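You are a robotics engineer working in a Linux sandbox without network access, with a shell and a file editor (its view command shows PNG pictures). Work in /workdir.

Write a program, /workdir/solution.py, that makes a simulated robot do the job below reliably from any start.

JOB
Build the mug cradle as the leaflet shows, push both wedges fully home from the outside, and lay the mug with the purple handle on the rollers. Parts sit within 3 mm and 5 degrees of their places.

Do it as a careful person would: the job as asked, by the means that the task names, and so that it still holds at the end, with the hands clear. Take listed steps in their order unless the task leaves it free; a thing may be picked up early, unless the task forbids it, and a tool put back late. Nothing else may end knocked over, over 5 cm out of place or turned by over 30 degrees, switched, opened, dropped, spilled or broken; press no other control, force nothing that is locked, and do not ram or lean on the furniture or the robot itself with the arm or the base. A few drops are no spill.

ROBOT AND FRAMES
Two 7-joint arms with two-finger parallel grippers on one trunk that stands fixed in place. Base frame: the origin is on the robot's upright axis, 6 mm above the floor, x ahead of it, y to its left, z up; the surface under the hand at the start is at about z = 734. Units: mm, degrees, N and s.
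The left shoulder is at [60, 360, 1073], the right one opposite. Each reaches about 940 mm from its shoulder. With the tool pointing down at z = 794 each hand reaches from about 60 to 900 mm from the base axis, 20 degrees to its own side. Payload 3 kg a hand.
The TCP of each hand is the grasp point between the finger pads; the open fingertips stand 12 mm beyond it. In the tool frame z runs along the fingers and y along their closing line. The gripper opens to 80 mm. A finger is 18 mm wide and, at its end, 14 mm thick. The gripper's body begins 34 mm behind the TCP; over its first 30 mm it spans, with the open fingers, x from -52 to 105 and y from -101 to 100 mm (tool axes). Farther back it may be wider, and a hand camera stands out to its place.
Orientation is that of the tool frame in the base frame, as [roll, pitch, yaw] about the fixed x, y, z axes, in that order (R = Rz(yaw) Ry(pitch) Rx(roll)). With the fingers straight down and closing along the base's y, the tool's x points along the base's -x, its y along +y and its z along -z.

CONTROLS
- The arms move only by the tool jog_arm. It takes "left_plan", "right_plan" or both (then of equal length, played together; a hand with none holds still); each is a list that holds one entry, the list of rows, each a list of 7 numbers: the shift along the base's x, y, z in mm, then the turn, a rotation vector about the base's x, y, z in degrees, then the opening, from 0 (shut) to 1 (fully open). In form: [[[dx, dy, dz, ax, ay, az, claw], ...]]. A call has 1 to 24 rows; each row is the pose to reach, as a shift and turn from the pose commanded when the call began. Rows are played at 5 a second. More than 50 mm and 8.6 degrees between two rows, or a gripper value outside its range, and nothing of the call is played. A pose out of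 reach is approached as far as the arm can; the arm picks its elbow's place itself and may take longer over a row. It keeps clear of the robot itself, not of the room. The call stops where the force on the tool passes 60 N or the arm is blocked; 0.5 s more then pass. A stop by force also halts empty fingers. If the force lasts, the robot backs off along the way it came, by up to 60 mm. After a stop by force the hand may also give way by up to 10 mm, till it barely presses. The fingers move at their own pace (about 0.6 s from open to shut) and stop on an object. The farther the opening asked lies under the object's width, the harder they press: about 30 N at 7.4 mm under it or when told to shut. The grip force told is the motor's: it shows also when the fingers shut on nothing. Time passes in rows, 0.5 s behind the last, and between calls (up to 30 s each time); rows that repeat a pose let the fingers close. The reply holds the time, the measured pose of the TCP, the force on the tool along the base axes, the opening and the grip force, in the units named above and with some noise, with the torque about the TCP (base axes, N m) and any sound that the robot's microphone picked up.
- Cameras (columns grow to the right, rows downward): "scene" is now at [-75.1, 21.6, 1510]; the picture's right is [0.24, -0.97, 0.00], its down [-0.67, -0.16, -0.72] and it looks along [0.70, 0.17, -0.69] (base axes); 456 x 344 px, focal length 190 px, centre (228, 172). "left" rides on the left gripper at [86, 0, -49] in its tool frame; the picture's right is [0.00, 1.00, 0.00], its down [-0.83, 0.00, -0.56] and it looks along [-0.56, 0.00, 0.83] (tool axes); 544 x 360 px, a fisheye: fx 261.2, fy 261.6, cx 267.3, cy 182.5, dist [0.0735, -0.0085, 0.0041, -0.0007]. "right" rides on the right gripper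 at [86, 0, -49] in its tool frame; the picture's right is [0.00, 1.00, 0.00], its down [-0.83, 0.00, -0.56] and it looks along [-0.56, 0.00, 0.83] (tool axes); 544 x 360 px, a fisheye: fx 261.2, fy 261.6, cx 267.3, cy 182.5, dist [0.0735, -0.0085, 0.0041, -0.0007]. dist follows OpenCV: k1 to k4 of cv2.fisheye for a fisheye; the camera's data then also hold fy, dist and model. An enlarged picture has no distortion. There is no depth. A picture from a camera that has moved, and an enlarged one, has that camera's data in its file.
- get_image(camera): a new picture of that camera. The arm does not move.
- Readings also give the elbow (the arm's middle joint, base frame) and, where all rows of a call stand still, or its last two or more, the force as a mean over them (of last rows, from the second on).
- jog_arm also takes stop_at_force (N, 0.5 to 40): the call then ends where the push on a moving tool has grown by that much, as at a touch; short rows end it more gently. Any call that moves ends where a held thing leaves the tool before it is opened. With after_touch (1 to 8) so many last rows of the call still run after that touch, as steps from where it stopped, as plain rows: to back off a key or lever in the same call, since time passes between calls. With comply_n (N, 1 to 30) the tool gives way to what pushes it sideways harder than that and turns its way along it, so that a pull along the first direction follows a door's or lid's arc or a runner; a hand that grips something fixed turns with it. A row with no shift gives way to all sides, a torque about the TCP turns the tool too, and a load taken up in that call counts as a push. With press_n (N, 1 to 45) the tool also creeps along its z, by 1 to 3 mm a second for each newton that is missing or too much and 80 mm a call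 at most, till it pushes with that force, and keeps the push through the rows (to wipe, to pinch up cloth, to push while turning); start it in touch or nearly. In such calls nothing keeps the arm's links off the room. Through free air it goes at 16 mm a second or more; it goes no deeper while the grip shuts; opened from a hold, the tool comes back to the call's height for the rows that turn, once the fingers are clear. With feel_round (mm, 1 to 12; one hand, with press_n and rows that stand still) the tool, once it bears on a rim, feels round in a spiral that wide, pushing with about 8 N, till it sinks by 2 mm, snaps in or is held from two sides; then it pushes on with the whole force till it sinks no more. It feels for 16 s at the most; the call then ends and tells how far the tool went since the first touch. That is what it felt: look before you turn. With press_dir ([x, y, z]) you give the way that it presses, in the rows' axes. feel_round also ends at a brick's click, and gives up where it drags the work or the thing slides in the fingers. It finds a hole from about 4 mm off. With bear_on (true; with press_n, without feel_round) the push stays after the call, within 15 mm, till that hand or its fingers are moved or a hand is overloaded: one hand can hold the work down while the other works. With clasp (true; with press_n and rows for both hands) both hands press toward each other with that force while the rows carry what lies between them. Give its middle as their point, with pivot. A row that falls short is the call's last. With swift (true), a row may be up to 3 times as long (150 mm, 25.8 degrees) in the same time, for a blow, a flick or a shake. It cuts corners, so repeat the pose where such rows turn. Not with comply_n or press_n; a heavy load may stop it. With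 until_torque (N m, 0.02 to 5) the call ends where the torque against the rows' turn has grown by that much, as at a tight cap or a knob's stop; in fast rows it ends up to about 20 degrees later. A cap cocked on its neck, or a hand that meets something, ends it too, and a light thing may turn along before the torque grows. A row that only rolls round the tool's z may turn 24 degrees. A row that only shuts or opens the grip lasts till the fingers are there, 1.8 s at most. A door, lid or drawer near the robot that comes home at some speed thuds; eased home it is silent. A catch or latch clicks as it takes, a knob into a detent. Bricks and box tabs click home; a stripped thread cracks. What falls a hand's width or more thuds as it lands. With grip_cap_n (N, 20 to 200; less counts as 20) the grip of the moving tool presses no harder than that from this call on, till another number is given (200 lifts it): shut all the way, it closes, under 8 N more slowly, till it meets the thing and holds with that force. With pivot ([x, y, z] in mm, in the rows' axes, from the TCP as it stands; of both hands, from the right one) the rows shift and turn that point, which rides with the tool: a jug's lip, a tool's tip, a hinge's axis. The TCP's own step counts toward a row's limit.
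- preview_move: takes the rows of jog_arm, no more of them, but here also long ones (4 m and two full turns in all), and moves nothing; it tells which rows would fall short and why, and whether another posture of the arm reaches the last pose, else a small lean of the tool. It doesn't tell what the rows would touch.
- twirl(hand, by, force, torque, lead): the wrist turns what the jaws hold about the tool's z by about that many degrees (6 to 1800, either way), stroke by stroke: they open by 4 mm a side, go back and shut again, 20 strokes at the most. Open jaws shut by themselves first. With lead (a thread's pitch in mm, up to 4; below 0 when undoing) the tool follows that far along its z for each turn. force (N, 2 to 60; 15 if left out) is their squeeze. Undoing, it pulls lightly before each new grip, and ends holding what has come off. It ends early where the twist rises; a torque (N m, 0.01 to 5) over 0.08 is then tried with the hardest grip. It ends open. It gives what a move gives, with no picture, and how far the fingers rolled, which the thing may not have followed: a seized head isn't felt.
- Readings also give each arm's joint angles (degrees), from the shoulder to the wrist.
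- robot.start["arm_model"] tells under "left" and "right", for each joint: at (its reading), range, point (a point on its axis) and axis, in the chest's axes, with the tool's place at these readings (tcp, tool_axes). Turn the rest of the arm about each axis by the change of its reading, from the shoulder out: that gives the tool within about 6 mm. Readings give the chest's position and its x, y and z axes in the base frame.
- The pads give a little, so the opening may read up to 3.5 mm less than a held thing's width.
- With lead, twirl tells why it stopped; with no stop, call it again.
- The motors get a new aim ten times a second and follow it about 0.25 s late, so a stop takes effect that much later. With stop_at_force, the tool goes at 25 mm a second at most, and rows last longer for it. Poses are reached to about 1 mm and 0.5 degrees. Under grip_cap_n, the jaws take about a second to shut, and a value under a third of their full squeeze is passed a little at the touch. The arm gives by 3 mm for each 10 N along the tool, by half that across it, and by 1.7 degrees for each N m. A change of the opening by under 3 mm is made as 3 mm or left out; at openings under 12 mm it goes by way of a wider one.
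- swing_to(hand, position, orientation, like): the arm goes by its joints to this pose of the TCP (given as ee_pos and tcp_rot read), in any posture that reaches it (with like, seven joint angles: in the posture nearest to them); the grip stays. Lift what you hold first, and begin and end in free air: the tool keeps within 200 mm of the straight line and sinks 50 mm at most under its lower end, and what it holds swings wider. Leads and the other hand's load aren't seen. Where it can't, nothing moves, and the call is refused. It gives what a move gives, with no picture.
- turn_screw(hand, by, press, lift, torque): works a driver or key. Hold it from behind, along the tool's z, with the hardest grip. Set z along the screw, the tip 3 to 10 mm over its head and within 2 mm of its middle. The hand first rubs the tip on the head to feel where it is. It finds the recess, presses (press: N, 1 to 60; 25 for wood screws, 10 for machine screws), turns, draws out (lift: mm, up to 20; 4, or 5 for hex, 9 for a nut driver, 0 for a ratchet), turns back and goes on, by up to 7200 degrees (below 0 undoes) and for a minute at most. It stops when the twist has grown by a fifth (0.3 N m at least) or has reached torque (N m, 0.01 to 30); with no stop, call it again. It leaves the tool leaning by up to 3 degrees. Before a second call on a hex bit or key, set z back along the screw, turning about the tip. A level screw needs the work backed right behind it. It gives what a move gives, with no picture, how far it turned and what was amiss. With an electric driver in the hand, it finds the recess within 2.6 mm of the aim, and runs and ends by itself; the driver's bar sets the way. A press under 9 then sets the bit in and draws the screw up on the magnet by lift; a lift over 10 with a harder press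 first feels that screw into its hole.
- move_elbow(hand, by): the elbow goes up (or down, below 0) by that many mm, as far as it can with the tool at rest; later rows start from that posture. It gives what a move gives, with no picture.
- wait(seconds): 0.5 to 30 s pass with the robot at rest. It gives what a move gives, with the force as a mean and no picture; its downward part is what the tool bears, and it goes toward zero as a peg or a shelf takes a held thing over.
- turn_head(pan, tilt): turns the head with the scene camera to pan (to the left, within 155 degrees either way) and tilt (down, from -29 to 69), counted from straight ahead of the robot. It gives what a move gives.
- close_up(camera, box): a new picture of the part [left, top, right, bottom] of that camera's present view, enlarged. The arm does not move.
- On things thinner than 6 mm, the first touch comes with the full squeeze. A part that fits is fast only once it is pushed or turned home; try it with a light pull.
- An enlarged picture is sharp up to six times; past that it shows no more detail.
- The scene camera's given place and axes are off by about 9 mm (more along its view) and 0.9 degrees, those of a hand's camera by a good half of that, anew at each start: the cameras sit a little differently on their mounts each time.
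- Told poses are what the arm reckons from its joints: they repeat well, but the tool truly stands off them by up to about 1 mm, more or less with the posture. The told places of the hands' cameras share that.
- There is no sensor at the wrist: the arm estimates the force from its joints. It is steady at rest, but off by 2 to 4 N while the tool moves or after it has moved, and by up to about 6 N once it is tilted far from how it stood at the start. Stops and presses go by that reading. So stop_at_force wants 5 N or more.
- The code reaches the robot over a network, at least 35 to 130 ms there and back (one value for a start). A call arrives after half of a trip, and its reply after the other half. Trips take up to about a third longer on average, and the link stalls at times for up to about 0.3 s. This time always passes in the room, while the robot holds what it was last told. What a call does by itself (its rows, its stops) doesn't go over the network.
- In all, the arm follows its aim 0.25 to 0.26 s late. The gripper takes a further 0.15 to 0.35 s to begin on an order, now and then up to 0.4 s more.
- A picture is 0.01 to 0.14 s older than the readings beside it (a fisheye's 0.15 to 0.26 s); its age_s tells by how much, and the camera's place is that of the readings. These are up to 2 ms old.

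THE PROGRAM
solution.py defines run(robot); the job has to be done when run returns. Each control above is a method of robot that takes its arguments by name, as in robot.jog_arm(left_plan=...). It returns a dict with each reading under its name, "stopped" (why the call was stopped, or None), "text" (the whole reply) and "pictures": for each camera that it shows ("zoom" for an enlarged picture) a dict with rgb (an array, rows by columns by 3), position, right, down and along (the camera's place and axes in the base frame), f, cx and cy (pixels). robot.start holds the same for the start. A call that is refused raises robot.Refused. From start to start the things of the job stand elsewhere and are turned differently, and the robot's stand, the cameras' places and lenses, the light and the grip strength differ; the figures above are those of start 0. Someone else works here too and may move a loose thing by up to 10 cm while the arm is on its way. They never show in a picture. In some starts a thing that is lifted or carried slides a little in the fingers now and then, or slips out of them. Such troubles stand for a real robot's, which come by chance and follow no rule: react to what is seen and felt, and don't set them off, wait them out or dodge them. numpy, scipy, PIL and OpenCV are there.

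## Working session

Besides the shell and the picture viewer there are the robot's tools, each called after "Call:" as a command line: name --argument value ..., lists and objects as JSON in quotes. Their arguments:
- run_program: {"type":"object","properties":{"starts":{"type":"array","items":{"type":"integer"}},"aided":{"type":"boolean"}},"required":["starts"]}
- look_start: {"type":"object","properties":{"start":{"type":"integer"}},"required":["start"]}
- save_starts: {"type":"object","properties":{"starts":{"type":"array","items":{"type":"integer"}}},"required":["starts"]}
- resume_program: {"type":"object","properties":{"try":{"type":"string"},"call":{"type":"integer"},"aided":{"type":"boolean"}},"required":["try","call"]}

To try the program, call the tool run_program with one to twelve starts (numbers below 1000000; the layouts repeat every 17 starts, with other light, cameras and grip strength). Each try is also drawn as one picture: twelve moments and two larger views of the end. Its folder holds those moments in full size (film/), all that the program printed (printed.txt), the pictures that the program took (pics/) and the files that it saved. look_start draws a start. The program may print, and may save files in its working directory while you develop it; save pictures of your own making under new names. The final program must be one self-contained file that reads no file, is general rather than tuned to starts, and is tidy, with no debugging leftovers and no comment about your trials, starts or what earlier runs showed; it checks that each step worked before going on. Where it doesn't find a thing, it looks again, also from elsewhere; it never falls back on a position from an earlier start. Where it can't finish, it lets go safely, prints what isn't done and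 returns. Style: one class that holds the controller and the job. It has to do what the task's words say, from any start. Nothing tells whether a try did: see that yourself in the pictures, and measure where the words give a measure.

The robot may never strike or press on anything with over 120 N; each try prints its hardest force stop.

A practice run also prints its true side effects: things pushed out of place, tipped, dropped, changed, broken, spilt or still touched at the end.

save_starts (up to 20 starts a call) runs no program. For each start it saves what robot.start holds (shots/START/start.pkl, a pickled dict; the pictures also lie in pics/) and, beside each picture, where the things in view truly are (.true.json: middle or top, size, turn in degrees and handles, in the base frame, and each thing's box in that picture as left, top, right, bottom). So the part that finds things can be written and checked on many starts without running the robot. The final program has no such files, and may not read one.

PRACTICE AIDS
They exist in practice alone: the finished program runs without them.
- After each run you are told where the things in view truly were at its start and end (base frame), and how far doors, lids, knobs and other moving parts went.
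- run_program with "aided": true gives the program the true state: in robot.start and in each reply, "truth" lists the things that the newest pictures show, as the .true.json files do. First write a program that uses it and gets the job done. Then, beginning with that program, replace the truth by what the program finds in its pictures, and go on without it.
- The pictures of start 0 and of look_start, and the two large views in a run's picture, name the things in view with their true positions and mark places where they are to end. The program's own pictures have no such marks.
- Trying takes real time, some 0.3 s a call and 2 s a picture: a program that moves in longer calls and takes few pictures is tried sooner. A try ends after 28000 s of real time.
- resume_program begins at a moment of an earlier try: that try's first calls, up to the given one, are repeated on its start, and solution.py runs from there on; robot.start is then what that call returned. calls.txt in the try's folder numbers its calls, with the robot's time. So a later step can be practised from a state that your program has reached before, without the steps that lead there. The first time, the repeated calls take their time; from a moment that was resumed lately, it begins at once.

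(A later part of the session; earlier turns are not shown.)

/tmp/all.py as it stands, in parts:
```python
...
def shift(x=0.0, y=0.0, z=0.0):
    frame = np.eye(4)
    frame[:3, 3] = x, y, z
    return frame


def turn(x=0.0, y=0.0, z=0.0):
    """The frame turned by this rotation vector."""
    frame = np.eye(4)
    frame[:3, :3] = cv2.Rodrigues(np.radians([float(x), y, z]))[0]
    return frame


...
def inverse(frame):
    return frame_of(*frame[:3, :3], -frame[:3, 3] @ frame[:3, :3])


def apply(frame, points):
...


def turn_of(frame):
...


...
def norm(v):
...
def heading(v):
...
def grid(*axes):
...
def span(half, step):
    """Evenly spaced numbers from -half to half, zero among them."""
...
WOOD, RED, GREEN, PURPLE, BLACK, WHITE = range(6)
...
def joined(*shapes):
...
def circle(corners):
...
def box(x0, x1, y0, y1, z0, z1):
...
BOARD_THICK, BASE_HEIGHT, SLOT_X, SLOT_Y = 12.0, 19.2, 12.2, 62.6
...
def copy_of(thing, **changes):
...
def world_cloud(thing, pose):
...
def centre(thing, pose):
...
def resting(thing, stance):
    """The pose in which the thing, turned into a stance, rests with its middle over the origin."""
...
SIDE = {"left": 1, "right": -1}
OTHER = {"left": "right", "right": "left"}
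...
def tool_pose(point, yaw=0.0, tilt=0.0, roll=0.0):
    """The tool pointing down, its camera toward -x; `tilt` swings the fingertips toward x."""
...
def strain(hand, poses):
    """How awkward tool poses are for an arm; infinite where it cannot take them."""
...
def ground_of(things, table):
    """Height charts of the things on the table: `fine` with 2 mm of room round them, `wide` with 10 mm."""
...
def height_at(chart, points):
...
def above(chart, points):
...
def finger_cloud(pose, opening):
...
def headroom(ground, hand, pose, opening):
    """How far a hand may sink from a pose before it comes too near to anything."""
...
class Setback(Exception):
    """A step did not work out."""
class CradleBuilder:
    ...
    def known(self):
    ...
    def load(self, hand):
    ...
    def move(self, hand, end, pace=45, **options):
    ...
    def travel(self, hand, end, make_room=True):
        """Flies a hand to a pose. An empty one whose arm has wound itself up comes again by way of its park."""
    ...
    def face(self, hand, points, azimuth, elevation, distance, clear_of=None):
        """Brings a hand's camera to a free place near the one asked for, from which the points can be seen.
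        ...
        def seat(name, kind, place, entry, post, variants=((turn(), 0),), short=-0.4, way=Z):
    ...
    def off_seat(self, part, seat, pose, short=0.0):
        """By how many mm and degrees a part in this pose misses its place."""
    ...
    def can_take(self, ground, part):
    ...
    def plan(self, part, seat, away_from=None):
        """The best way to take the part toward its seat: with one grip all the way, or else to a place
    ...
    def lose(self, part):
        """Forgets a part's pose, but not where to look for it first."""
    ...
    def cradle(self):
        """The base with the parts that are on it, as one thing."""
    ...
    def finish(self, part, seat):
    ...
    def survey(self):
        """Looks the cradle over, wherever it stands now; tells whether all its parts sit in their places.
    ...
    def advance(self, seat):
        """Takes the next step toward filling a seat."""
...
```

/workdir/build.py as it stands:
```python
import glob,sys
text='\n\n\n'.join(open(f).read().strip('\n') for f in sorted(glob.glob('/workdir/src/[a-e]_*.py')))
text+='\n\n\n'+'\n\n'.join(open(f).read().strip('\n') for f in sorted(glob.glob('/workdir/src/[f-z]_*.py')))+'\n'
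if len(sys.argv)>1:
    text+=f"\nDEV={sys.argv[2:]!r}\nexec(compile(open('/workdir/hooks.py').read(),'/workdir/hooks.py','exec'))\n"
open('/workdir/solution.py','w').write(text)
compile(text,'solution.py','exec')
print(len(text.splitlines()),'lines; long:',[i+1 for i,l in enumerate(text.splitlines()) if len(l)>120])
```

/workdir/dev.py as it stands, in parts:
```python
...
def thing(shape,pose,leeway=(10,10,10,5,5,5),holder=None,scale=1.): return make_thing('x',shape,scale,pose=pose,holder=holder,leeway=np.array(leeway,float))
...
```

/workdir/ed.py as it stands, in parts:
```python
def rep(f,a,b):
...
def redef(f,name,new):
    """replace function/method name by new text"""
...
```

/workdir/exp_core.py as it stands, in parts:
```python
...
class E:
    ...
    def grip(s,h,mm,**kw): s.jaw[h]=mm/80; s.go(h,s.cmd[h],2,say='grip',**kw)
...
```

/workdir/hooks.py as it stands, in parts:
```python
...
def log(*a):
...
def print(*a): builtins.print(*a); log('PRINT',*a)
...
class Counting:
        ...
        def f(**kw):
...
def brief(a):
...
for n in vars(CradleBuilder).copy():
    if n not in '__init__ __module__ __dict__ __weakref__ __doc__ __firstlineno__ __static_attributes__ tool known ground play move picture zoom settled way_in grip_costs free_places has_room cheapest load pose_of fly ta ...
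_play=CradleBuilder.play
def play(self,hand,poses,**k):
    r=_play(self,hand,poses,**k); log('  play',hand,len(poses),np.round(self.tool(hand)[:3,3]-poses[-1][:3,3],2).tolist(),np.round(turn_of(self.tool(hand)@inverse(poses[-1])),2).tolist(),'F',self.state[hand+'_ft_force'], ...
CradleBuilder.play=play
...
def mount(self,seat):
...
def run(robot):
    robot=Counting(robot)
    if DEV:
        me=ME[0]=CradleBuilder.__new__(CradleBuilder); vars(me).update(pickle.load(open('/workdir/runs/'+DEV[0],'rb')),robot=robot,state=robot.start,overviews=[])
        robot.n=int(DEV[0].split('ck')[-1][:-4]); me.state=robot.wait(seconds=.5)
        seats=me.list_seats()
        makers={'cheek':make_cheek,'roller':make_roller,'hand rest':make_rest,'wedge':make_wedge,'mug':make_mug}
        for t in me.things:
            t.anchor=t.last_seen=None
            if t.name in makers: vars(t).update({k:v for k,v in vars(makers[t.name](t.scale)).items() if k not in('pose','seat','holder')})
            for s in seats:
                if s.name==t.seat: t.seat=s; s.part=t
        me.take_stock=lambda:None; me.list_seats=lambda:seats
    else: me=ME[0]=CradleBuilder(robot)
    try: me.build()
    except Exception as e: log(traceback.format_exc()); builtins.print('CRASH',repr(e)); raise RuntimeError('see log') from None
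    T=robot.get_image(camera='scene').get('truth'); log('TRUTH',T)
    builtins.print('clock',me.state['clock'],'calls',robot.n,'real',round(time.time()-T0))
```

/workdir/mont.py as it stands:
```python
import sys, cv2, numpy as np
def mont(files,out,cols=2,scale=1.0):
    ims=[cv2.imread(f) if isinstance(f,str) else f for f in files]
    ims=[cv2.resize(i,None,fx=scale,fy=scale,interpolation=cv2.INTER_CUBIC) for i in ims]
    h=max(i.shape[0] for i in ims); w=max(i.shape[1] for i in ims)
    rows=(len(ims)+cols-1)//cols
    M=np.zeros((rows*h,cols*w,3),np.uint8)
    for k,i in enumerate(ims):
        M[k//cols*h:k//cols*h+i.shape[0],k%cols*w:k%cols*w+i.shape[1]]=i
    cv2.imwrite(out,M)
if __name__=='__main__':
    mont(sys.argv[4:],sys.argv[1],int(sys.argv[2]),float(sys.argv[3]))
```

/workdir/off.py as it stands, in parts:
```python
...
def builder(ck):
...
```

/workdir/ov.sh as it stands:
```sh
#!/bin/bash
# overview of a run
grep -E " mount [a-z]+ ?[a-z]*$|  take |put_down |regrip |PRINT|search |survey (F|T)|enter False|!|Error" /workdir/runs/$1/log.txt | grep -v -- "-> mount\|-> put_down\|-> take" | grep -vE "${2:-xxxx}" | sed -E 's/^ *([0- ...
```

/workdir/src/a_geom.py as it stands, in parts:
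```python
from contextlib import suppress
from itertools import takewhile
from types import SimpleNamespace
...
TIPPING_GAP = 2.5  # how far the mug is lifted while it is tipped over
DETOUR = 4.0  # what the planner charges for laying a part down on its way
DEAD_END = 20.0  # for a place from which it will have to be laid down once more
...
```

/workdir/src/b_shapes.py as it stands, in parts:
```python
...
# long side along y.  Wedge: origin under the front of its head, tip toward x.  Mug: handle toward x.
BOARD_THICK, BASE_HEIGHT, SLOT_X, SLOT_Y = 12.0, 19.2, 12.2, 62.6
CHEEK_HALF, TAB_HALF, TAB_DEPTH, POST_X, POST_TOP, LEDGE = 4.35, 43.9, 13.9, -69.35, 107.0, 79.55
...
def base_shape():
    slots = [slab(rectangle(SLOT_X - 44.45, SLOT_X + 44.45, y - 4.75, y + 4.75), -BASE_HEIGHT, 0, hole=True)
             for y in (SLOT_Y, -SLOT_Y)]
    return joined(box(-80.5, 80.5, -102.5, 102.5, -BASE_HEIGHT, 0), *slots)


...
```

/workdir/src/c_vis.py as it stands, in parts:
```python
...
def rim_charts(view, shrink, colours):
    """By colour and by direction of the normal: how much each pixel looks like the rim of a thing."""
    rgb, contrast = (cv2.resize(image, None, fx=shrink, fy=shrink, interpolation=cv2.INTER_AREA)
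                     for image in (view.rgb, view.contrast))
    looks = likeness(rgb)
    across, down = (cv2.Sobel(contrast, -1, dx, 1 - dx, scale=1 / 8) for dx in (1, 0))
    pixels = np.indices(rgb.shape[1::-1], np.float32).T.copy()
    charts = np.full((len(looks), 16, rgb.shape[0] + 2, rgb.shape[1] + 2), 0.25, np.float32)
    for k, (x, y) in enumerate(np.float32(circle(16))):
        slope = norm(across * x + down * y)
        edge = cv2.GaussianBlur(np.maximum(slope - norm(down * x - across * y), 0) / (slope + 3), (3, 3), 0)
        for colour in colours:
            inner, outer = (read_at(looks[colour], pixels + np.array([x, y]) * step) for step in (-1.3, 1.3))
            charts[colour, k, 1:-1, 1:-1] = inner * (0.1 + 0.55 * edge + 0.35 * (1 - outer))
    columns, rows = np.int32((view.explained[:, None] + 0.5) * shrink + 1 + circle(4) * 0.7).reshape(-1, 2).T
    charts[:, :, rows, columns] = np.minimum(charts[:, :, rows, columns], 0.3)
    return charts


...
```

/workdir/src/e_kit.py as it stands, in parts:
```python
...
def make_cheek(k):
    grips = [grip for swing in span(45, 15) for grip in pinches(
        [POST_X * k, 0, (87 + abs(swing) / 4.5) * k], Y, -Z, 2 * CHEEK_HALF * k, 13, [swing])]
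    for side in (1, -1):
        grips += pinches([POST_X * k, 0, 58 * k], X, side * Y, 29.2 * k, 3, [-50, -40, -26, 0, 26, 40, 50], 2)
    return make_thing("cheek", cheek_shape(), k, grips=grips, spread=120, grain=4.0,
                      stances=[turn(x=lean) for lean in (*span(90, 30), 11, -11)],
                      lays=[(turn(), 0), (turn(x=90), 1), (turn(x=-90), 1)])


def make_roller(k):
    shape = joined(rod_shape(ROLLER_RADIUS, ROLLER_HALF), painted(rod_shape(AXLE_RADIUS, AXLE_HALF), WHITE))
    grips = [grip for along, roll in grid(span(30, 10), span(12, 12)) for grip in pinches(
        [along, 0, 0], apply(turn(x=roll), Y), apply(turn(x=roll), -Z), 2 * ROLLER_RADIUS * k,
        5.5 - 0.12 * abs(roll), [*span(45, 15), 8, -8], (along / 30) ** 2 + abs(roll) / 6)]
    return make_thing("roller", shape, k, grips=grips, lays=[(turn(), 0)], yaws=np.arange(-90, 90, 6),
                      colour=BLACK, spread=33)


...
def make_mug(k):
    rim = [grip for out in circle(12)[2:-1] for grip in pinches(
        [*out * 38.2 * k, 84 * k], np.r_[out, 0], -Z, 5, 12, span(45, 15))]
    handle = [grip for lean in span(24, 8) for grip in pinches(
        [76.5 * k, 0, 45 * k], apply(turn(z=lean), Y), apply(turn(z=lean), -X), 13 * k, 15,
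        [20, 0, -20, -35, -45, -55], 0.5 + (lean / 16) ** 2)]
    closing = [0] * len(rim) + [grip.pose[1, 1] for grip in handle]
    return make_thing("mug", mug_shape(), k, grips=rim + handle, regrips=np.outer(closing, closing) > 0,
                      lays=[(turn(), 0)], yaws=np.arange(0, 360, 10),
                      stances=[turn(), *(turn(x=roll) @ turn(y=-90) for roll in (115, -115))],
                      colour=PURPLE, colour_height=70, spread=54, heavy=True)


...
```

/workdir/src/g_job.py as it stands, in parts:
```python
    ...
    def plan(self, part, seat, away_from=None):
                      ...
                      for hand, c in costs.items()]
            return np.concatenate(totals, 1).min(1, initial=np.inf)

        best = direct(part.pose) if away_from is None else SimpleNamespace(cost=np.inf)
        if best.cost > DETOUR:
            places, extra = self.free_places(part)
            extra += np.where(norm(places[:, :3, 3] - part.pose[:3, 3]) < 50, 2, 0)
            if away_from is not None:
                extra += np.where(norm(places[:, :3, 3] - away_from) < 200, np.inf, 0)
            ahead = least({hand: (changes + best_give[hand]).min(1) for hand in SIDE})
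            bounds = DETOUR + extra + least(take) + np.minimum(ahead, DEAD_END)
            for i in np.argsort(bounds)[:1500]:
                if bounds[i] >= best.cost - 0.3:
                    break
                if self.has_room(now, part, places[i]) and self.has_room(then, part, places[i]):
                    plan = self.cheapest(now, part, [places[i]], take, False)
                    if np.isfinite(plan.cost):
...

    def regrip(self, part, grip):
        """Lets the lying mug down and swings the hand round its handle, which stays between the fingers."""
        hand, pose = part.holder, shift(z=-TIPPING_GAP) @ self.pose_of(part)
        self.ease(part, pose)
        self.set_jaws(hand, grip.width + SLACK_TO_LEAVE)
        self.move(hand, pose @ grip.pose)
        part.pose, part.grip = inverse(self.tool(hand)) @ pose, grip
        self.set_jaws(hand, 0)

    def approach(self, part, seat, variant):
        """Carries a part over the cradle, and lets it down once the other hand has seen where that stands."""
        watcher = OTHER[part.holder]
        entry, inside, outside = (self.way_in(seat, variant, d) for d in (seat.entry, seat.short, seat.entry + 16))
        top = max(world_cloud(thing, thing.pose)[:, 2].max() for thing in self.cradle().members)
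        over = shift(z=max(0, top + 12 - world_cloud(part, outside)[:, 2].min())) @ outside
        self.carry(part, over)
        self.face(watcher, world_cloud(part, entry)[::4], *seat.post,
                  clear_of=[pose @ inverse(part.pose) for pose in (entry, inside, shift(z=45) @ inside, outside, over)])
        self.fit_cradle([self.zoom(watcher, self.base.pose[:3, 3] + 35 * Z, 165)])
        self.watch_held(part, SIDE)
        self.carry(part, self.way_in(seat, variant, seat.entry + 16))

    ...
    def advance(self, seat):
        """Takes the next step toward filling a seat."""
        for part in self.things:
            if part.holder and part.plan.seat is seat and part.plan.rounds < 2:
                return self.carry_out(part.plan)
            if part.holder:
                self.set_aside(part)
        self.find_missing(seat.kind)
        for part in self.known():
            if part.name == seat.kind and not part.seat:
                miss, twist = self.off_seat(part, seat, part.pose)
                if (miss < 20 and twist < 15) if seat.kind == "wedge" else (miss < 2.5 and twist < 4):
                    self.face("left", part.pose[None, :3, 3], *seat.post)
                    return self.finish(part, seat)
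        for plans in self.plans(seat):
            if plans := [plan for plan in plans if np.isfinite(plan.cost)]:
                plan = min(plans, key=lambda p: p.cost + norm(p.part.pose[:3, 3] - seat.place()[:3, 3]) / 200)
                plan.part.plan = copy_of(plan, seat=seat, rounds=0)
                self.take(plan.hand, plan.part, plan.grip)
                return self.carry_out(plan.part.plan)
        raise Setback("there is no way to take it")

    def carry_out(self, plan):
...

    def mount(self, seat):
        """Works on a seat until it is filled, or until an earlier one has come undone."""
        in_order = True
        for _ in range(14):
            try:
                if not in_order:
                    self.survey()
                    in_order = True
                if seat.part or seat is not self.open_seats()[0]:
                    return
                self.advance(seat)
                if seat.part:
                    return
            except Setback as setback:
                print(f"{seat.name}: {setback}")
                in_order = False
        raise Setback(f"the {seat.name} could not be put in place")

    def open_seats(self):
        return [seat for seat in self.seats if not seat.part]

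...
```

```bash
cd /workdir && python3 - <<'E'
from ed import *
rep('c','''            charts[colour, k, 1:-1, 1:-1] = inner * (0.1 + 0.55 * edge + 0.35 * (1 - outer))''',
'''            stands_out = edge if colour == WOOD else 1 - outer
            charts[colour, k, 1:-1, 1:-1] = inner * (0.1 + 0.55 * edge + 0.35 * stands_out)''')
rep('c','''how much each pixel looks like the rim of a thing."""''','''how much each pixel looks like the rim of a thing.
    Wood is often seen against other wood, so only its edge tells it from what lies behind."""''')
rep('e',"spread=120, grain=4.0,","spread=110,")
rep('e',"*(turn(x=roll) @ turn(y=-90) for roll in (115, -115))]","*(turn(x=roll) @ turn(y=-90) for roll in span(115, 23))]")
E
cat dev.py | head -5; python3 t9.py $(ls runs | grep -E "^(026_start(12|16|3|5)|028_start(15|6))"); (python3 tr4.py runs/028_start9/ov/*search_cheek.pkl runs/029_start11/ov/0091*search_cheek.pkl runs/032_start102/ov/0331*.pkl runs/032_start10[23]/ov/*search_{handrest,slottedblock}.pkl > /tmp/a.txt &  python3 tr4.py $(ls runs/032_start118/ov/*search_cheek.pkl | head -11) > /tmp/b.txt; wait); cat /tmp/a.txt /tmp/b.txt
```

```text
import glob,pickle,os,sys,time
_t='\n'.join(open(f).read() for f in sorted(glob.glob('/workdir/src/[a-z]_*.py'))); open('/tmp/all.py','w').write(_t); exec(compile(_t,'/tmp/all.py','exec'))
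from mont import mont
np.set_printoptions(precision=2,suppress=True,linewidth=160)
def cams(): return {n:SimpleNamespace(name=n,error=np.zeros(6),leeway=np.array([5,5,6,.6,.6,.6])*(2 if n=='scene' else 1),shake=np.array([.3,.3,.3,.03,.03,.03])) for n in('left','right','scene')}
026_start12 [802.   94.  773.2] 0.61 [818.  132.  749.2] 0.5 [795.3  94.5 777.6] 0.967
026_start16 [826.    4.  773.2] 0.62 [852.   24.  749.2] 0.58 [824.4   2.8 773.4] 0.985
026_start3 [786.  -12.  749.2] 0.61 [786.  -54.  749.2] 0.44 [765.8   5.6 777.3] 0.958
026_start5 [762.  -24.  749.2] 0.58 [762.   54.  749.2] 0.45 [748.9  -9.7 766.1] 0.97
028_start15 [786.    4.  749.2] 0.6 [786.  -42.  749.2] 0.44 [769.2  22.8 772.3] 0.956
028_start6 [806.   70.  757.2] 0.63 [860.   66.  765.2] 0.43 [804.1  68.1 761. ] 0.99
028_start9/ov/0088_search_cheek 0.69 sup 0.90 [ 0.6  1.5 -0.7] 71
028_start9/ov/0098_search_cheek 0.43 sup 0.53 [  85.2 -224.4  -18.5] 69
028_start9/ov/0104_search_cheek 0.45 sup 0.45 [  87.9 -126.1   -3.6] 84
028_start9/ov/0110_search_cheek 0.70 sup 0.89 [ 0.2  1.2 -1.1] 64
029_start11/ov/0091_search_cheek 0.69 sup 0.77 [-1.5 -0.   0.2] 73
032_start102/ov/0331_search_mug 0.78 sup 0.97 [-0.6  0.5 -1.4] 21
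032_start102/ov/0045_search_handrest 0.79 sup 0.91 [-1.3 -0.1 -0.6] 4
032_start103/ov/0045_search_handrest 0.79 sup 0.89 [-0.5 -0.8 -1. ] 2
032_start102/ov/0031_search_slottedblock 0.73 sup 0.89 [-13.9  -1.6  54.4] 2
032_start103/ov/0031_search_slottedblock 0.72 sup 0.88 [-13.2  -0.7  55.4] 2
032_start118/ov/0091_search_cheek 0.67 sup 0.78 [-0.2 -1.8 -1.5] 75
032_start118/ov/0101_search_cheek 0.40 sup 0.43 [-10.6 -35.8  31.3] 53
032_start118/ov/0107_search_cheek 0.39 sup 0.36 [ 43.2 173.8 -37.4] 66
032_start118/ov/0113_search_cheek 0.65 sup 0.76 [-0.1 -1.3 -1.1] 58
032_start118/ov/0123_search_cheek 0.43 sup 0.45 [ -4.2 -17.1  13.8] 53
032_start118/ov/0129_search_cheek 0.44 sup 0.65 [208.4 -63.1 -18.6] 86
032_start118/ov/0135_search_cheek 0.41 sup 0.37 [ 17.7 202.  -15.2] 23
032_start118/ov/0141_search_cheek 0.64 sup 0.70 [-0.2 -1.8 -0.5] 23
032_start118/ov/0151_search_cheek 0.40 sup 0.41 [ -3.7 -23.   -5.7] 17
032_start118/ov/0275_search_cheek 0.74 sup 0.93 [-0.  -1.2 -0.7] 15
032_start118/ov/0408_search_cheek 0.76 sup 0.94 [-0.4 -1.  -0.7] 11
```

```bash
cd /workdir && python3 - <<'E'
from ed import *
rep('e',"spread=110,","spread=110, least_score=0.55,")
rep('e',"grid(span(30, 10), span(12, 12))","grid([*span(30, 10), 46, -46], span(12, 12))")
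rep('g','''        top = max(world_cloud(thing, thing.pose)[:, 2].max() for thing in self.cradle().members)
        over = shift(z=max(0, top + 12 - world_cloud(part, outside)[:, 2].min())) @ outside
''','''        over = shift(z=16) @ outside
''')
redef('g','plans','''    def lies_on_base(self, part):
        points = apply(inverse(self.base.pose), world_cloud(part, part.pose)) / part.scale
        return (np.abs(points[:, :2]) < np.subtract(BASE_HALF, 6)).all(1).any()

    def plans(self, seat, wanted):
        """Lists of plans, the most pressing first: for parts that the growing cradle would shut in,
        for the wanted parts, and for parts that stand in the way of those."""
        last, loose = {s.kind: s for s in self.open_seats()}, self.loose_parts()

        def onward(part):
            if part.name == seat.kind:
                return self.plan(part, seat)
            return self.plan(part, last[part.name], away_from=self.base.pose[:3, 3])

        if not self.lies_on_base(wanted[0]):
            yield [onward(part) for part in loose if not self.can_take(self.ground(part, seat=last[part.name]), part)]
        yield [onward(part) for part in wanted]
        yield [self.plan(other, last[other.name], part.pose[:3, 3]) for part in wanted for other in loose
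               if other is not part and self.can_take(self.ground(part, other), part)]

    def plan_drag(self, part):
        """The hand, its pose with the shut fingertips on the part, and the shift that draws the part into the open."""
        ground, top, points = self.ground(part), ground_of([part], 0), world_cloud(part, part.pose)
        spot = points[norm(points - points.mean(0) - 30 * Z).argmin()]
        options = []
        for way in np.c_[circle(16), np.zeros(16)] * DRAG:
            path = [points + share * way for share in np.linspace(0, 1, 5)]
            caught = [np.mean(p[:, 2] < height_at(ground.fine, p) - 2) for p in path]
            x, y, _ = apply(inverse(self.board.pose), spot + way)
            if max(caught) > caught[0] + 0.02 or (x < self.board.front + 10 and way[0] < 0):
                continue
            cost = np.hypot(x + 140, y / 4) / DRAG + 20 * caught[-1] + np.random.random()
            cost += 3 * (not self.can_take(ground, copy_of(part, pose=shift(*way) @ part.pose)))
            for hand, yaw, lead in product(SIDE, range(0, 360, 30), (-0.2, 0, 0.2)):
                tool = tool_pose(spot + lead * way * (0.5 + 0.5 * abs(np.sin(np.radians(yaw)))), heading(way) + yaw)
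                tool = shift(z=-above(top.fine, finger_cloud(tool, 0))) @ tool
                ends = np.array([shift(z=-2) @ tool, shift(*way[:2], -2) @ tool])
                if min(headroom(ground, hand, end, 0) for end in ends) > 0:
                    options.append((cost + lead + strain(hand, ends).max() / 4, hand, tool, way))
        return min(options, key=lambda option: option[0], default=[np.inf] * 4)
''')
rep('g','''    def regrip(self''','''    def drag(self, part):
        """Draws a part that no grip gets at into the open, with the fingertips pressed lightly on it."""
        cost, hand, tool, way = self.plan_drag(part)
        if np.isinf(cost):
            self.lose(part)
            raise Setback(f"there is no way to take the {part.name}")
        self.jaws[hand] = 0
        if self.travel(hand, shift(z=10) @ tool):
            self.move(hand, shift(z=-6) @ tool, 4, stop_at_force=5)
            self.move(hand, shift(z=-2) @ self.aim[hand])
            self.move(hand, shift(*way) @ self.aim[hand], 8, stop_at_force=15)
            self.move(hand, shift(z=30) @ self.aim[hand], 10)
        self.lose(part)

    def regrip(self''')
rep('g','''        for part in self.known():
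            if part.name == seat.kind and not part.seat:
                miss, twist = self.off_seat(part, seat, part.pose)
                if (miss < 20 and twist < 15) if seat.kind == "wedge" else (miss < 2.5 and twist < 4):
                    self.face("left", part.pose[None, :3, 3], *seat.post)
                    return self.finish(part, seat)
        for plans in self.plans(seat):''','''        own = [part for part in self.loose_parts() if part.name == seat.kind]
        for part in own:
            miss, twist = self.off_seat(part, seat, part.pose)
            if (miss < 20 and twist < 15) if seat.kind == "wedge" else (miss < 2.5 and twist < 4):
                self.face("left", part.pose[None, :3, 3], *seat.post)
                return self.finish(part, seat)
        wanted = [part for part in self.loose_parts() if self.lies_on_base(part)] or own
        for plans in self.plans(seat, wanted):''')
rep('g','''        raise Setback("there is no way to take it")
''','''        return self.drag(wanted[0])
''')
rep('g','''    def open_seats(self):''','''    def loose_parts(self):
        kinds = {seat.kind for seat in self.open_seats()}
        return [part for part in self.known() if part.name in kinds and not part.seat]

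    def open_seats(self):''')
rep('g',"away_from) < 200, np.inf, 0)","away_from) < 150, np.inf, 0)")
rep('a',"from itertools import takewhile","from itertools import product, takewhile")
rep('a',"DETOUR = 4.0","DRAG = 40.0  # how far a part that cannot be gripped is drawn at a time\nDETOUR = 4.0")
rep('b',"BOARD_THICK, BASE_HEIGHT, SLOT_X, SLOT_Y = 12.0, 19.2, 12.2, 62.6","BOARD_THICK, BASE_HALF, BASE_HEIGHT, SLOT_X, SLOT_Y = 12.0, (80.5, 102.5), 19.2, 12.2, 62.6")
rep('b',"    return joined(box(-80.5, 80.5, -102.5, 102.5, -BASE_HEIGHT, 0), *slots)","    deep, wide = BASE_HALF\n    return joined(box(-deep, deep, -wide, wide, -BASE_HEIGHT, 0), *slots)")
rep('hooks.py','''def play(self,hand,poses,**k):
''','''DROPS={}; GONE=[0.]
def play(self,hand,poses,**k):
    part=self.load(hand)
    if not part: GONE[0]*=bool(self.load(OTHER[hand]))
    elif part.name in DROPS and self.jaws[hand]==0:
        if GONE[0]==0: DROPS[part.name][0]-=1
        way=GONE[0]+1e-3+np.cumsum(norm(np.diff([p[:3,3] for p in [self.aim[hand],*poses]],axis=0))); GONE[0]=way[-1]
        if DROPS[part.name][0]<=0 and way[-1]>DROPS[part.name][1]:
            n=int(np.searchsorted(way,DROPS.pop(part.name)[1])); poses=[*poses,poses[-1],poses[-1]][:n+3][:24]; b=self.aim[hand]
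            log('   ! TEST DROP',part.name,brief(poses[n]@part.pose))
            self.state=self.robot.jog_arm(**{hand+'_plan':[[np.r_[p[:3,3]-b[:3,3],turn_of(p@inverse(b)),(i>=n)*(part.grip.width+6)/80].tolist() for i,p in enumerate(poses)]]})
            self.aim[hand]=poses[-1]; poses=[poses[-1]]*3
''')
rep('hooks.py','''    robot=Counting(robot)
''','''    robot=Counting(robot)
    if os.path.exists('/workdir/drops.txt'):
        rng=np.random.default_rng(int(np.sum(robot.start['pictures']['left']['rgb'])) if 'left' in robot.start.get('pictures',{}) else 0)
        for name,(n,lo,hi) in eval(open('/workdir/drops.txt').read()).items(): DROPS[name]=[rng.choice(n),rng.uniform(lo,hi)]
''')
E
python3 lint.py | grep -v "top$"; python3 build.py dev; cat > t11.py <<'E'
from off import *
me=builder('032_start103/'+sorted((os.path.basename(f) for f in glob.glob('runs/032_start103/ck*.pkl')),key=lambda f:int(f[2:-4]))[2]); seat=me.open_seats()[0]; print(seat.name)
r=[t for t in me.things if t.name=='roller'][0]; w=[t for t in me.things if t.name=='wedge'][0]; k=r.scale
for t,pose in ((r,shift(0,-114.2*k)@resting(r,turn())),(w,shift(-30,-113*k)@resting(w,turn(x=90))),(w,shift(-30,-113*k)@resting(w,turn(x=-90))),(r,shift(12,0,19.2*k)@resting(r,turn(z=20)))):
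    old=t.pose; t.pose=me.board.pose@pose; t0=time.time()
    c,h,tool,way=me.plan_drag(t); print(t.name,me.lies_on_base(t),me.can_take(me.ground(t),t),c,h,np.isfinite(c) and (tool[:3,3]-centre(t,t.pose),heading(tool[:3,1])),way,time.time()-t0); t.pose=old
E
python3 t11.py
```

```text
unused: ['run', '__init__']
unused local grip_costs {'self'}
1665 lines; long: []
rear roller
roller False False inf left False [40.  0.  0.] 0.29546475410461426
wedge False False inf inf False inf 0.14054155349731445
wedge False False inf left False [40.  0.  0.] 0.10266518592834473
roller True True 3.1670032601767666 left (array([ 7.13,  2.15, 23.83]), np.float64(-1.0525063947802313e-14)) [-40.   0.   0.] 0.5285301208496094
```

```bash
cd /workdir && cat >> t11.py <<'E'
print('others',[(t.name,apply(inverse(me.board.pose),centre(t,t.pose)).round()) for t in me.things[3:]])
E
sed -i 's/^for t,pose in/me.things=[t for t in me.things if t is r or t.name!="roller"]\nfor t,pose in/' t11.py; python3 t11.py
```

```text
rear roller
roller False False 3.3451653947623647 right (array([ 5.19,  7.6 , 23.85]), np.float64(-165.00000000000003)) [-28.28 -28.28   0.  ] 0.6169517040252686
wedge False False 4.22015401682971 right (array([ 2.51, -3.29, 16.08]), np.float64(165.0)) [ 28.28 -28.28   0.  ] 0.22338342666625977
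wedge False False 3.154371729310914 right (array([-4.16, -5.85, 16.09]), np.float64(157.49999999999997)) [-15.31 -36.96   0.  ] 0.22955608367919922
roller True True 3.078375024837409 left (array([ 7.13,  2.15, 23.83]), np.float64(-1.0525063947802313e-14)) [-40.   0.   0.] 0.5184986591339111
others [('slotted block', array([ 31., 189.,   8.])), ('cheek', array([-3., 64., 67.])), ('cheek', array([ -3., -63.,  66.])), ('mug', array([-55., 327.,  48.])), ('hand rest', array([-136.,    0.,    7.])), ('roller', array([  34., -209.,   16.])), ('wedge', array([-141.,  235.,   11.])), ('wedge', array([-206.,  -83.,    6.]))]
```

```bash
cd /workdir && python3 - <<'E'
from ed import *
rep('g','''                    options.append((cost + lead + strain(hand, ends).max() / 4, hand, tool, way))
        return min(options, key=lambda option: option[0], default=[np.inf] * 4)
''','''                    options.append(SimpleNamespace(part=part, hand=hand, tool=tool, way=way,
                                                   cost=cost + lead + strain(hand, ends).max() / 4))
        return min(options, key=lambda option: option.cost)
''')
rep('g','''        options = []
        for way in np.c_''','''        options = [SimpleNamespace(part=part, cost=np.inf)]
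        for way in np.c_''')
redef('g','drag','''    def drag(self, plan):
        """Draws a part that no grip gets at into the open, with the fingertips pressed lightly on it."""
        if np.isinf(plan.cost):
            self.lose(plan.part)
            raise Setback(f"there is no way to take the {plan.part.name}")
        hand = plan.hand
        self.jaws[hand] = 0
        if self.travel(hand, shift(z=10) @ plan.tool):
            self.move(hand, shift(z=-6) @ plan.tool, 4, stop_at_force=5)
            self.move(hand, shift(z=-2) @ self.aim[hand])
            self.move(hand, shift(*plan.way) @ self.aim[hand], 8, stop_at_force=15)
            self.move(hand, shift(z=30) @ self.aim[hand], 10)
        self.lose(plan.part)
''')
rep('g',"        return self.drag(wanted[0])","        return self.drag(min(map(self.plan_drag, wanted), key=lambda plan: plan.cost))")
redef('g','mount','''    def mount(self, seat):
        """Works on a seat until it is filled, or until an earlier one has come undone."""
        in_order, setbacks = True, []
        for _ in range(16):
            try:
                if not in_order:
                    self.survey()
                    in_order = True
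                if seat.part or seat is not self.open_seats()[0]:
                    return
                self.advance(seat)
                if seat.part:
                    return
            except Setback as setback:
                print(f"{seat.name}: {setback}")
                in_order, setbacks = False, [*setbacks, str(setback)]
                if setbacks.count(str(setback)) > 3:
                    break
        raise Setback(f"the {seat.name} could not be put in place")
''')
rep('hooks.py',"free_hands lying'","loose_parts lies_on_base'")
E
sed -i 's/|regrip |/|regrip |  drag |/' ov.sh
echo "{'cheek':([1,2],20,260),'roller':([1,2],20,260),'hand rest':([1],30,230),'wedge':([1,2],40,350)}" > drops.txt; python3 lint.py | grep -v "top$"; python3 build.py dev
```

```text
unused: ['run', '__init__']
unused local grip_costs {'self'}
1668 lines; long: []
```

Call:
run_program --starts '[200,201,203,205,207,208]' --aided true

```text
start 200: the program ran to its end; ended at 115 s after 78 calls; force stops 0; side effects: none; picture: runs/033_start200/film.png
truly, at the start (base frame, mm): cradle cheek middle [824.0, 359.0, 819.0], turned -85.0 degrees; rubber roller middle [866.0, -21.0, 769.0], turned 5.0 degrees; locking wedge middle [617.0, 182.0, 758.0], turned 51.0 degrees; cradle cheek middle [830.0, 300.0, 819.0], turned -85.0 degrees; rubber roller middle [871.0, -79.0, 769.0], turned 5.0 degrees; locking wedge middle [664.0, -39.0, 764.0], turned -171.0 degrees; hand rest middle [698.0, 121.0, 761.0], turned -83.0 degrees; blank mug with a purple handle middle [782.0, 504.0, 801.0], turned -133.0 degrees; slotted block middle [842.0, 331.0, 761.0], turned -85.0 degrees; cradle parts board middle [796.0, 130.0, 748.0], turned -85.0 degrees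; cradle base middle [830.0, 133.0, 763.0], turned -85.0 degrees
truly, at the end (base frame, mm): cradle cheek middle [824.0, 359.0, 819.0], turned -85.0 degrees; rubber roller middle [866.0, -21.0, 769.0], turned 5.0 degrees; locking wedge middle [617.0, 182.0, 758.0], turned 51.0 degrees; cradle cheek middle [830.0, 300.0, 819.0], turned -85.0 degrees; rubber roller middle [871.0, -79.0, 769.0], turned 5.0 degrees; locking wedge middle [664.0, -39.0, 764.0], turned -171.0 degrees; hand rest middle [698.0, 121.0, 761.0], turned -83.0 degrees; blank mug with a purple handle middle [782.0, 504.0, 801.0], turned -133.0 degrees
the cradle's base is nowhere to be seen
Not done: all steps
clock 114.5 calls 78 real 131

start 201: the program ran to its end; ended at 722 s after 459 calls; force stops 0; side effects: none; picture: runs/033_start201/film.png
truly, at the start (base frame, mm): cradle cheek middle [763.0, 258.0, 811.0], turned -90.0 degrees; rubber roller middle [769.0, -134.0, 762.0], turned 0.0 degrees; locking wedge middle [737.0, 156.0, 757.0], turned 170.0 degrees; cradle cheek middle [763.0, 200.0, 811.0], turned -90.0 degrees; rubber roller middle [769.0, -186.0, 762.0], turned 0.0 degrees; locking wedge middle [675.0, -250.0, 757.0], turned -119.0 degrees; hand rest middle [611.0, 30.0, 754.0], turned -88.0 degrees; blank mug with a purple handle middle [754.0, 408.0, 793.0], turned 99.0 degrees; roller rest middle [769.0, -160.0, 750.0], turned -90.0 degrees; cradle base middle [747.0, 30.0, 756.0], turned -90.0 degrees; cradle parts board middle [711.0, 30.0, 741.0], turned -90.0 degrees; slotted block middle [778.0, 229.0, 754.0], turned -90.0 degrees
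truly, at the end (base frame, mm): cradle cheek middle [745.0, 93.0, 813.0], turned -90.0 degrees; rubber roller middle [787.0, 30.0, 784.0], turned 90.0 degrees; locking wedge middle [650.0, 11.0, 751.0], turned 76.0 degrees; cradle cheek middle [745.0, -33.0, 813.0], turned -90.0 degrees; rubber roller middle [733.0, 30.0, 784.0], turned 90.0 degrees; locking wedge middle [690.0, -33.0, 865.0], turned -90.0 degrees; hand rest middle [690.0, 30.0, 853.0], turned -90.0 degrees; blank mug with a purple handle middle [754.0, 408.0, 793.0], turned 99.0 degrees
right cheek: the cheek has slipped out of the fingers
left cheek: the wedge has slipped out of the fingers
rear roller: the roller has slipped out of the fingers
hand rest: the hand rest has slipped out of the fingers
left wedge: there is no way to take the wedge
left wedge: there is no way to take the wedge
left wedge: there is no way to take the wedge
left wedge: there is no way to take the wedge
the left wedge could not be put in place
Not done: left wedge, mug
clock 721.6 calls 459 real 832

start 203: the program ran to its end; ended at 681 s after 450 calls; force stops 0; side effects: none; picture: runs/033_start203/film.png
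truly, at the start (base frame, mm): cradle cheek middle [846.0, 231.0, 819.0], turned -91.0 degrees; rubber roller middle [842.0, -158.0, 771.0], turned -1.0 degrees; locking wedge middle [729.0, 158.0, 766.0], turned 97.0 degrees; cradle cheek middle [845.0, 174.0, 819.0], turned -91.0 degrees; rubber roller middle [841.0, -218.0, 771.0], turned -1.0 degrees; locking wedge middle [814.0, -257.0, 766.0], turned -36.0 degrees; hand rest middle [685.0, 6.0, 763.0], turned -89.0 degrees; blank mug with a purple handle middle [706.0, 318.0, 801.0], turned -103.0 degrees; roller rest middle [841.0, -188.0, 759.0], turned -91.0 degrees; cradle parts board middle [787.0, 4.0, 750.0], turned -91.0 degrees; cradle base middle [824.0, 3.0, 765.0], turned -91.0 degrees
truly, at the end (base frame, mm): cradle cheek middle [823.0, 64.0, 821.0], turned -91.0 degrees; rubber roller middle [863.0, 1.0, 792.0], turned 89.0 degrees; locking wedge middle [767.0, -56.0, 872.0], turned -91.0 degrees; cradle cheek middle [820.0, -58.0, 821.0], turned -91.0 degrees; rubber roller middle [809.0, 3.0, 792.0], turned 89.0 degrees; locking wedge middle [793.0, -130.0, 761.0], turned -37.0 degrees; hand rest middle [768.0, 4.0, 860.0], turned -91.0 degrees; blank mug with a purple handle middle [706.0, 318.0, 801.0], turned -103.0 degrees
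right cheek: the cheek has slipped out of the fingers
rear roller: the roller has slipped out of the fingers
hand rest: the hand rest has slipped out of the fingers
right wedge: the wedge has slipped out of the fingers
left wedge: there is no way to take the wedge
left wedge: there is no way to take the wedge
left wedge: there is no way to take the wedge
left wedge: there is no way to take the wedge
the left wedge could not be put in place
Not done: left wedge, mug
clock 681.0 calls 450 real 778

start 205: the program ran to its end; ended at 643 s after 347 calls; force stops 0; side effects: none; picture: runs/033_start205/film.png
truly, at the start (base frame, mm): cradle cheek middle [774.0, 284.0, 810.0], turned -88.0 degrees; rubber roller middle [792.0, -83.0, 761.0], turned 2.0 degrees; locking wedge middle [617.0, 295.0, 756.0], turned 179.0 degrees; cradle cheek middle [776.0, 225.0, 810.0], turned -88.0 degrees; rubber roller middle [807.0, -143.0, 761.0], turned -177.0 degrees; locking wedge middle [562.0, -24.0, 752.0], turned -154.0 degrees; hand rest middle [630.0, 61.0, 753.0], turned -86.0 degrees; blank mug with a purple handle middle [699.0, 390.0, 793.0], turned -115.0 degrees; roller rest middle [793.0, -113.0, 749.0], turned -88.0 degrees; cradle parts board middle [730.0, 64.0, 739.0], turned -88.0 degrees; cradle base middle [765.0, 65.0, 755.0], turned -88.0 degrees; slotted block middle [790.0, 255.0, 753.0], turned -88.0 degrees
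truly, at the end (base frame, mm): cradle cheek middle [761.0, 128.0, 812.0], turned -88.0 degrees; rubber roller middle [649.0, -90.0, 761.0], turned 1.0 degrees; locking wedge middle [617.0, 295.0, 756.0], turned 179.0 degrees; cradle cheek middle [765.0, 2.0, 812.0], turned -88.0 degrees; rubber roller middle [663.0, -118.0, 761.0], turned 180.0 degrees; locking wedge middle [562.0, -24.0, 752.0], turned -154.0 degrees; hand rest middle [628.0, 71.0, 753.0], turned -88.0 degrees; blank mug with a purple handle middle [659.0, 363.0, 793.0], turned -115.0 degrees
right cheek: the cheek has slipped out of the fingers
rear roller: the roller has slipped out of the fingers
rear roller: the fingers do not get round the roller
rear roller: the roller is no longer where it was
rear roller: the roller is no longer where it was
rear roller: the roller is no longer where it was
rear roller: the fingers do not get round the roller
rear roller: the fingers do not get round the roller
rear roller: the roller is no longer where it was
the rear roller could not be put in place
Not done: rear roller, front roller, hand rest, right wedge, left wedge, mug
clock 643.1 calls 347 real 733

start 207: the program ran to its end; ended at 1978 s after 853 calls; force stops 0; side effects: none; picture: runs/033_start207/film.png
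truly, at the start (base frame, mm): cradle cheek middle [794.0, 219.0, 821.0], turned -93.0 degrees; rubber roller middle [781.0, -144.0, 775.0], turned -3.0 degrees; locking wedge middle [571.0, 185.0, 769.0], turned -131.0 degrees; cradle cheek middle [792.0, 163.0, 821.0], turned -93.0 degrees; rubber roller middle [838.0, -240.0, 771.0], turned -7.0 degrees; locking wedge middle [551.0, -152.0, 769.0], turned -41.0 degrees; hand rest middle [624.0, 13.0, 767.0], turned -91.0 degrees; blank mug with a purple handle middle [750.0, 424.0, 794.0], turned -100.0 degrees; roller rest middle [780.0, -172.0, 763.0], turned -93.0 degrees; cradle parts board middle [729.0, 8.0, 754.0], turned -93.0 degrees; cradle base middle [766.0, 6.0, 769.0], turned -93.0 degrees
truly, at the end (base frame, mm): cradle cheek middle [767.0, 65.0, 823.0], turned -93.0 degrees; rubber roller middle [804.0, 3.0, 795.0], turned 87.0 degrees; locking wedge middle [714.0, 68.0, 873.0], turned 88.0 degrees; cradle cheek middle [760.0, -54.0, 823.0], turned -93.0 degrees; rubber roller middle [752.0, 5.0, 795.0], turned 87.0 degrees; locking wedge middle [708.0, -51.0, 873.0], turned -93.0 degrees; hand rest middle [711.0, 8.0, 862.0], turned -93.0 degrees; blank mug with a purple handle middle [570.0, 239.0, 786.0], turned 16.0 degrees
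left cheek: the cheek has slipped out of the fingers
left cheek: the cheek is nowhere to be seen
front roller: the roller has slipped out of the fingers
hand rest: the hand rest has slipped out of the fingers
left wedge: the wedge has slipped out of the fingers
mug: the mug has slipped out of the fingers
mug: the left hand does not get there
mug: the left hand does not get there
mug: the mug is nowhere to be seen
mug: the mug is nowhere to be seen
mug: the mug is nowhere to be seen
mug: the mug is nowhere to be seen
the mug could not be put in place
Not done: mug
clock 1977.4 calls 853 real 2309

start 208: the program ran to its end; ended at 892 s after 555 calls; force stops 0; side effects: none; picture: runs/033_start208/film.png
truly, at the start (base frame, mm): cradle cheek middle [765.0, 345.0, 813.0], turned -83.0 degrees; rubber roller middle [814.0, -32.0, 763.0], turned 7.0 degrees; locking wedge middle [689.0, 375.0, 757.0], turned 67.0 degrees; cradle cheek middle [772.0, 286.0, 813.0], turned -83.0 degrees; rubber roller middle [820.0, -84.0, 763.0], turned 7.0 degrees; locking wedge middle [582.0, -72.0, 739.0], turned 119.0 degrees; hand rest middle [640.0, 106.0, 754.0], turned -81.0 degrees; blank mug with a purple handle middle [848.0, 489.0, 795.0], turned 127.0 degrees; cradle parts board middle [739.0, 118.0, 741.0], turned -83.0 degrees; slotted block middle [784.0, 317.0, 755.0], turned -83.0 degrees; cradle base middle [775.0, 122.0, 757.0], turned -83.0 degrees; roller rest middle [817.0, -58.0, 750.0], turned -83.0 degrees
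truly, at the end (base frame, mm): cradle cheek middle [766.0, 185.0, 815.0], turned -83.0 degrees; rubber roller middle [816.0, 127.0, 784.0], turned 97.0 degrees; locking wedge middle [724.0, 52.0, 868.0], turned -84.0 degrees; cradle cheek middle [780.0, 58.0, 815.0], turned -83.0 degrees; rubber roller middle [760.0, 120.0, 784.0], turned 97.0 degrees; locking wedge middle [710.0, 178.0, 868.0], turned 97.0 degrees; hand rest middle [717.0, 115.0, 856.0], turned -83.0 degrees; blank mug with a purple handle middle [788.0, 123.0, 850.0], turned -174.0 degrees
left cheek: the cheek has slipped out of the fingers
rear roller: the roller has slipped out of the fingers
hand rest: the hand rest is no longer where it was
hand rest: the hand rest has slipped out of the fingers
right wedge: the wedge has slipped out of the fingers
The cradle is built and the mug lies on it.
clock 892.0 calls 555 real 1044
```

```bash
cd /workdir && grep -E "fit (find_base|calibrate)" runs/033_start200/log.txt | sed -E 's/^ *([0-9]+) +[0-9.]+ +[0-9]+ +/\1 /; s/  +/ /g; s/z\[[^]]*\]//; s/ yaw.* k/ k/' | cut -c1-130 | awk 'NR%9==1||NR%9==5||NR%9==0'; grep -h "fit find_base" runs/03[123]*/log.txt | grep -o "sup [0-9.]*" | sort | tr '\n' ' '; python3 mont.py /tmp/m.png 1 0.8 $(ls runs/033_start200/ov/*find_base*.jpg | head -1)
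```

```text
16 fit calibrate base <[830.7 135.1 771.9] x6 > sup 0.81/664 |err [ 0.7 2.1 -0.8] k 1.014
25 fit calibrate base <[829.4 135.6 775. ] x5 > sup 0.75/582 |err [-0.6 2.6 3.2] k 0.923
25 fit find_base base <[827.4 136.4 777.7] x6 > sup 0.58/888 |err [-2.6 3.4 5.9] k 0.921
41 fit calibrate base <[830.9 135.4 772.1] x6 > sup 0.84/670 |err [ 0.9 2.4 -0.7] k 1.015
50 fit calibrate base <[830.1 134.4 770.1] x6 > sup 0.79/560 |err [ 0.1 1.4 -2. ] k 0.956
50 fit find_base base <[829.9 135.2 768.5] x6 > sup 0.64/948 |err [-0.1 2.2 -3.8] k 0.974
66 fit calibrate base <[830.7 135.3 772. ] x6 > sup 0.80/693 |err [ 0.7 2.3 -0.7] k 1.013
76 fit calibrate base <[832.8 134.8 769.6] x7 > sup 0.62/457 |err [ 2.8 1.7 -2.5] k 0.948
76 fit find_base base <[833.1 136.9 769.8] x6 > sup 0.58/911 |err [ 3.1 3.9 -2.4] k 0.968
sup 0.58 sup 0.58 sup 0.64 sup 0.77 sup 0.79 sup 0.80 sup 0.80 sup 0.80 sup 0.80 sup 0.80 sup 0.81 sup 0.82 sup 0.82 sup 0.83 sup 0.85 sup 0.85 sup 0.85 sup 0.86 sup 0.87 sup 0.89 
```

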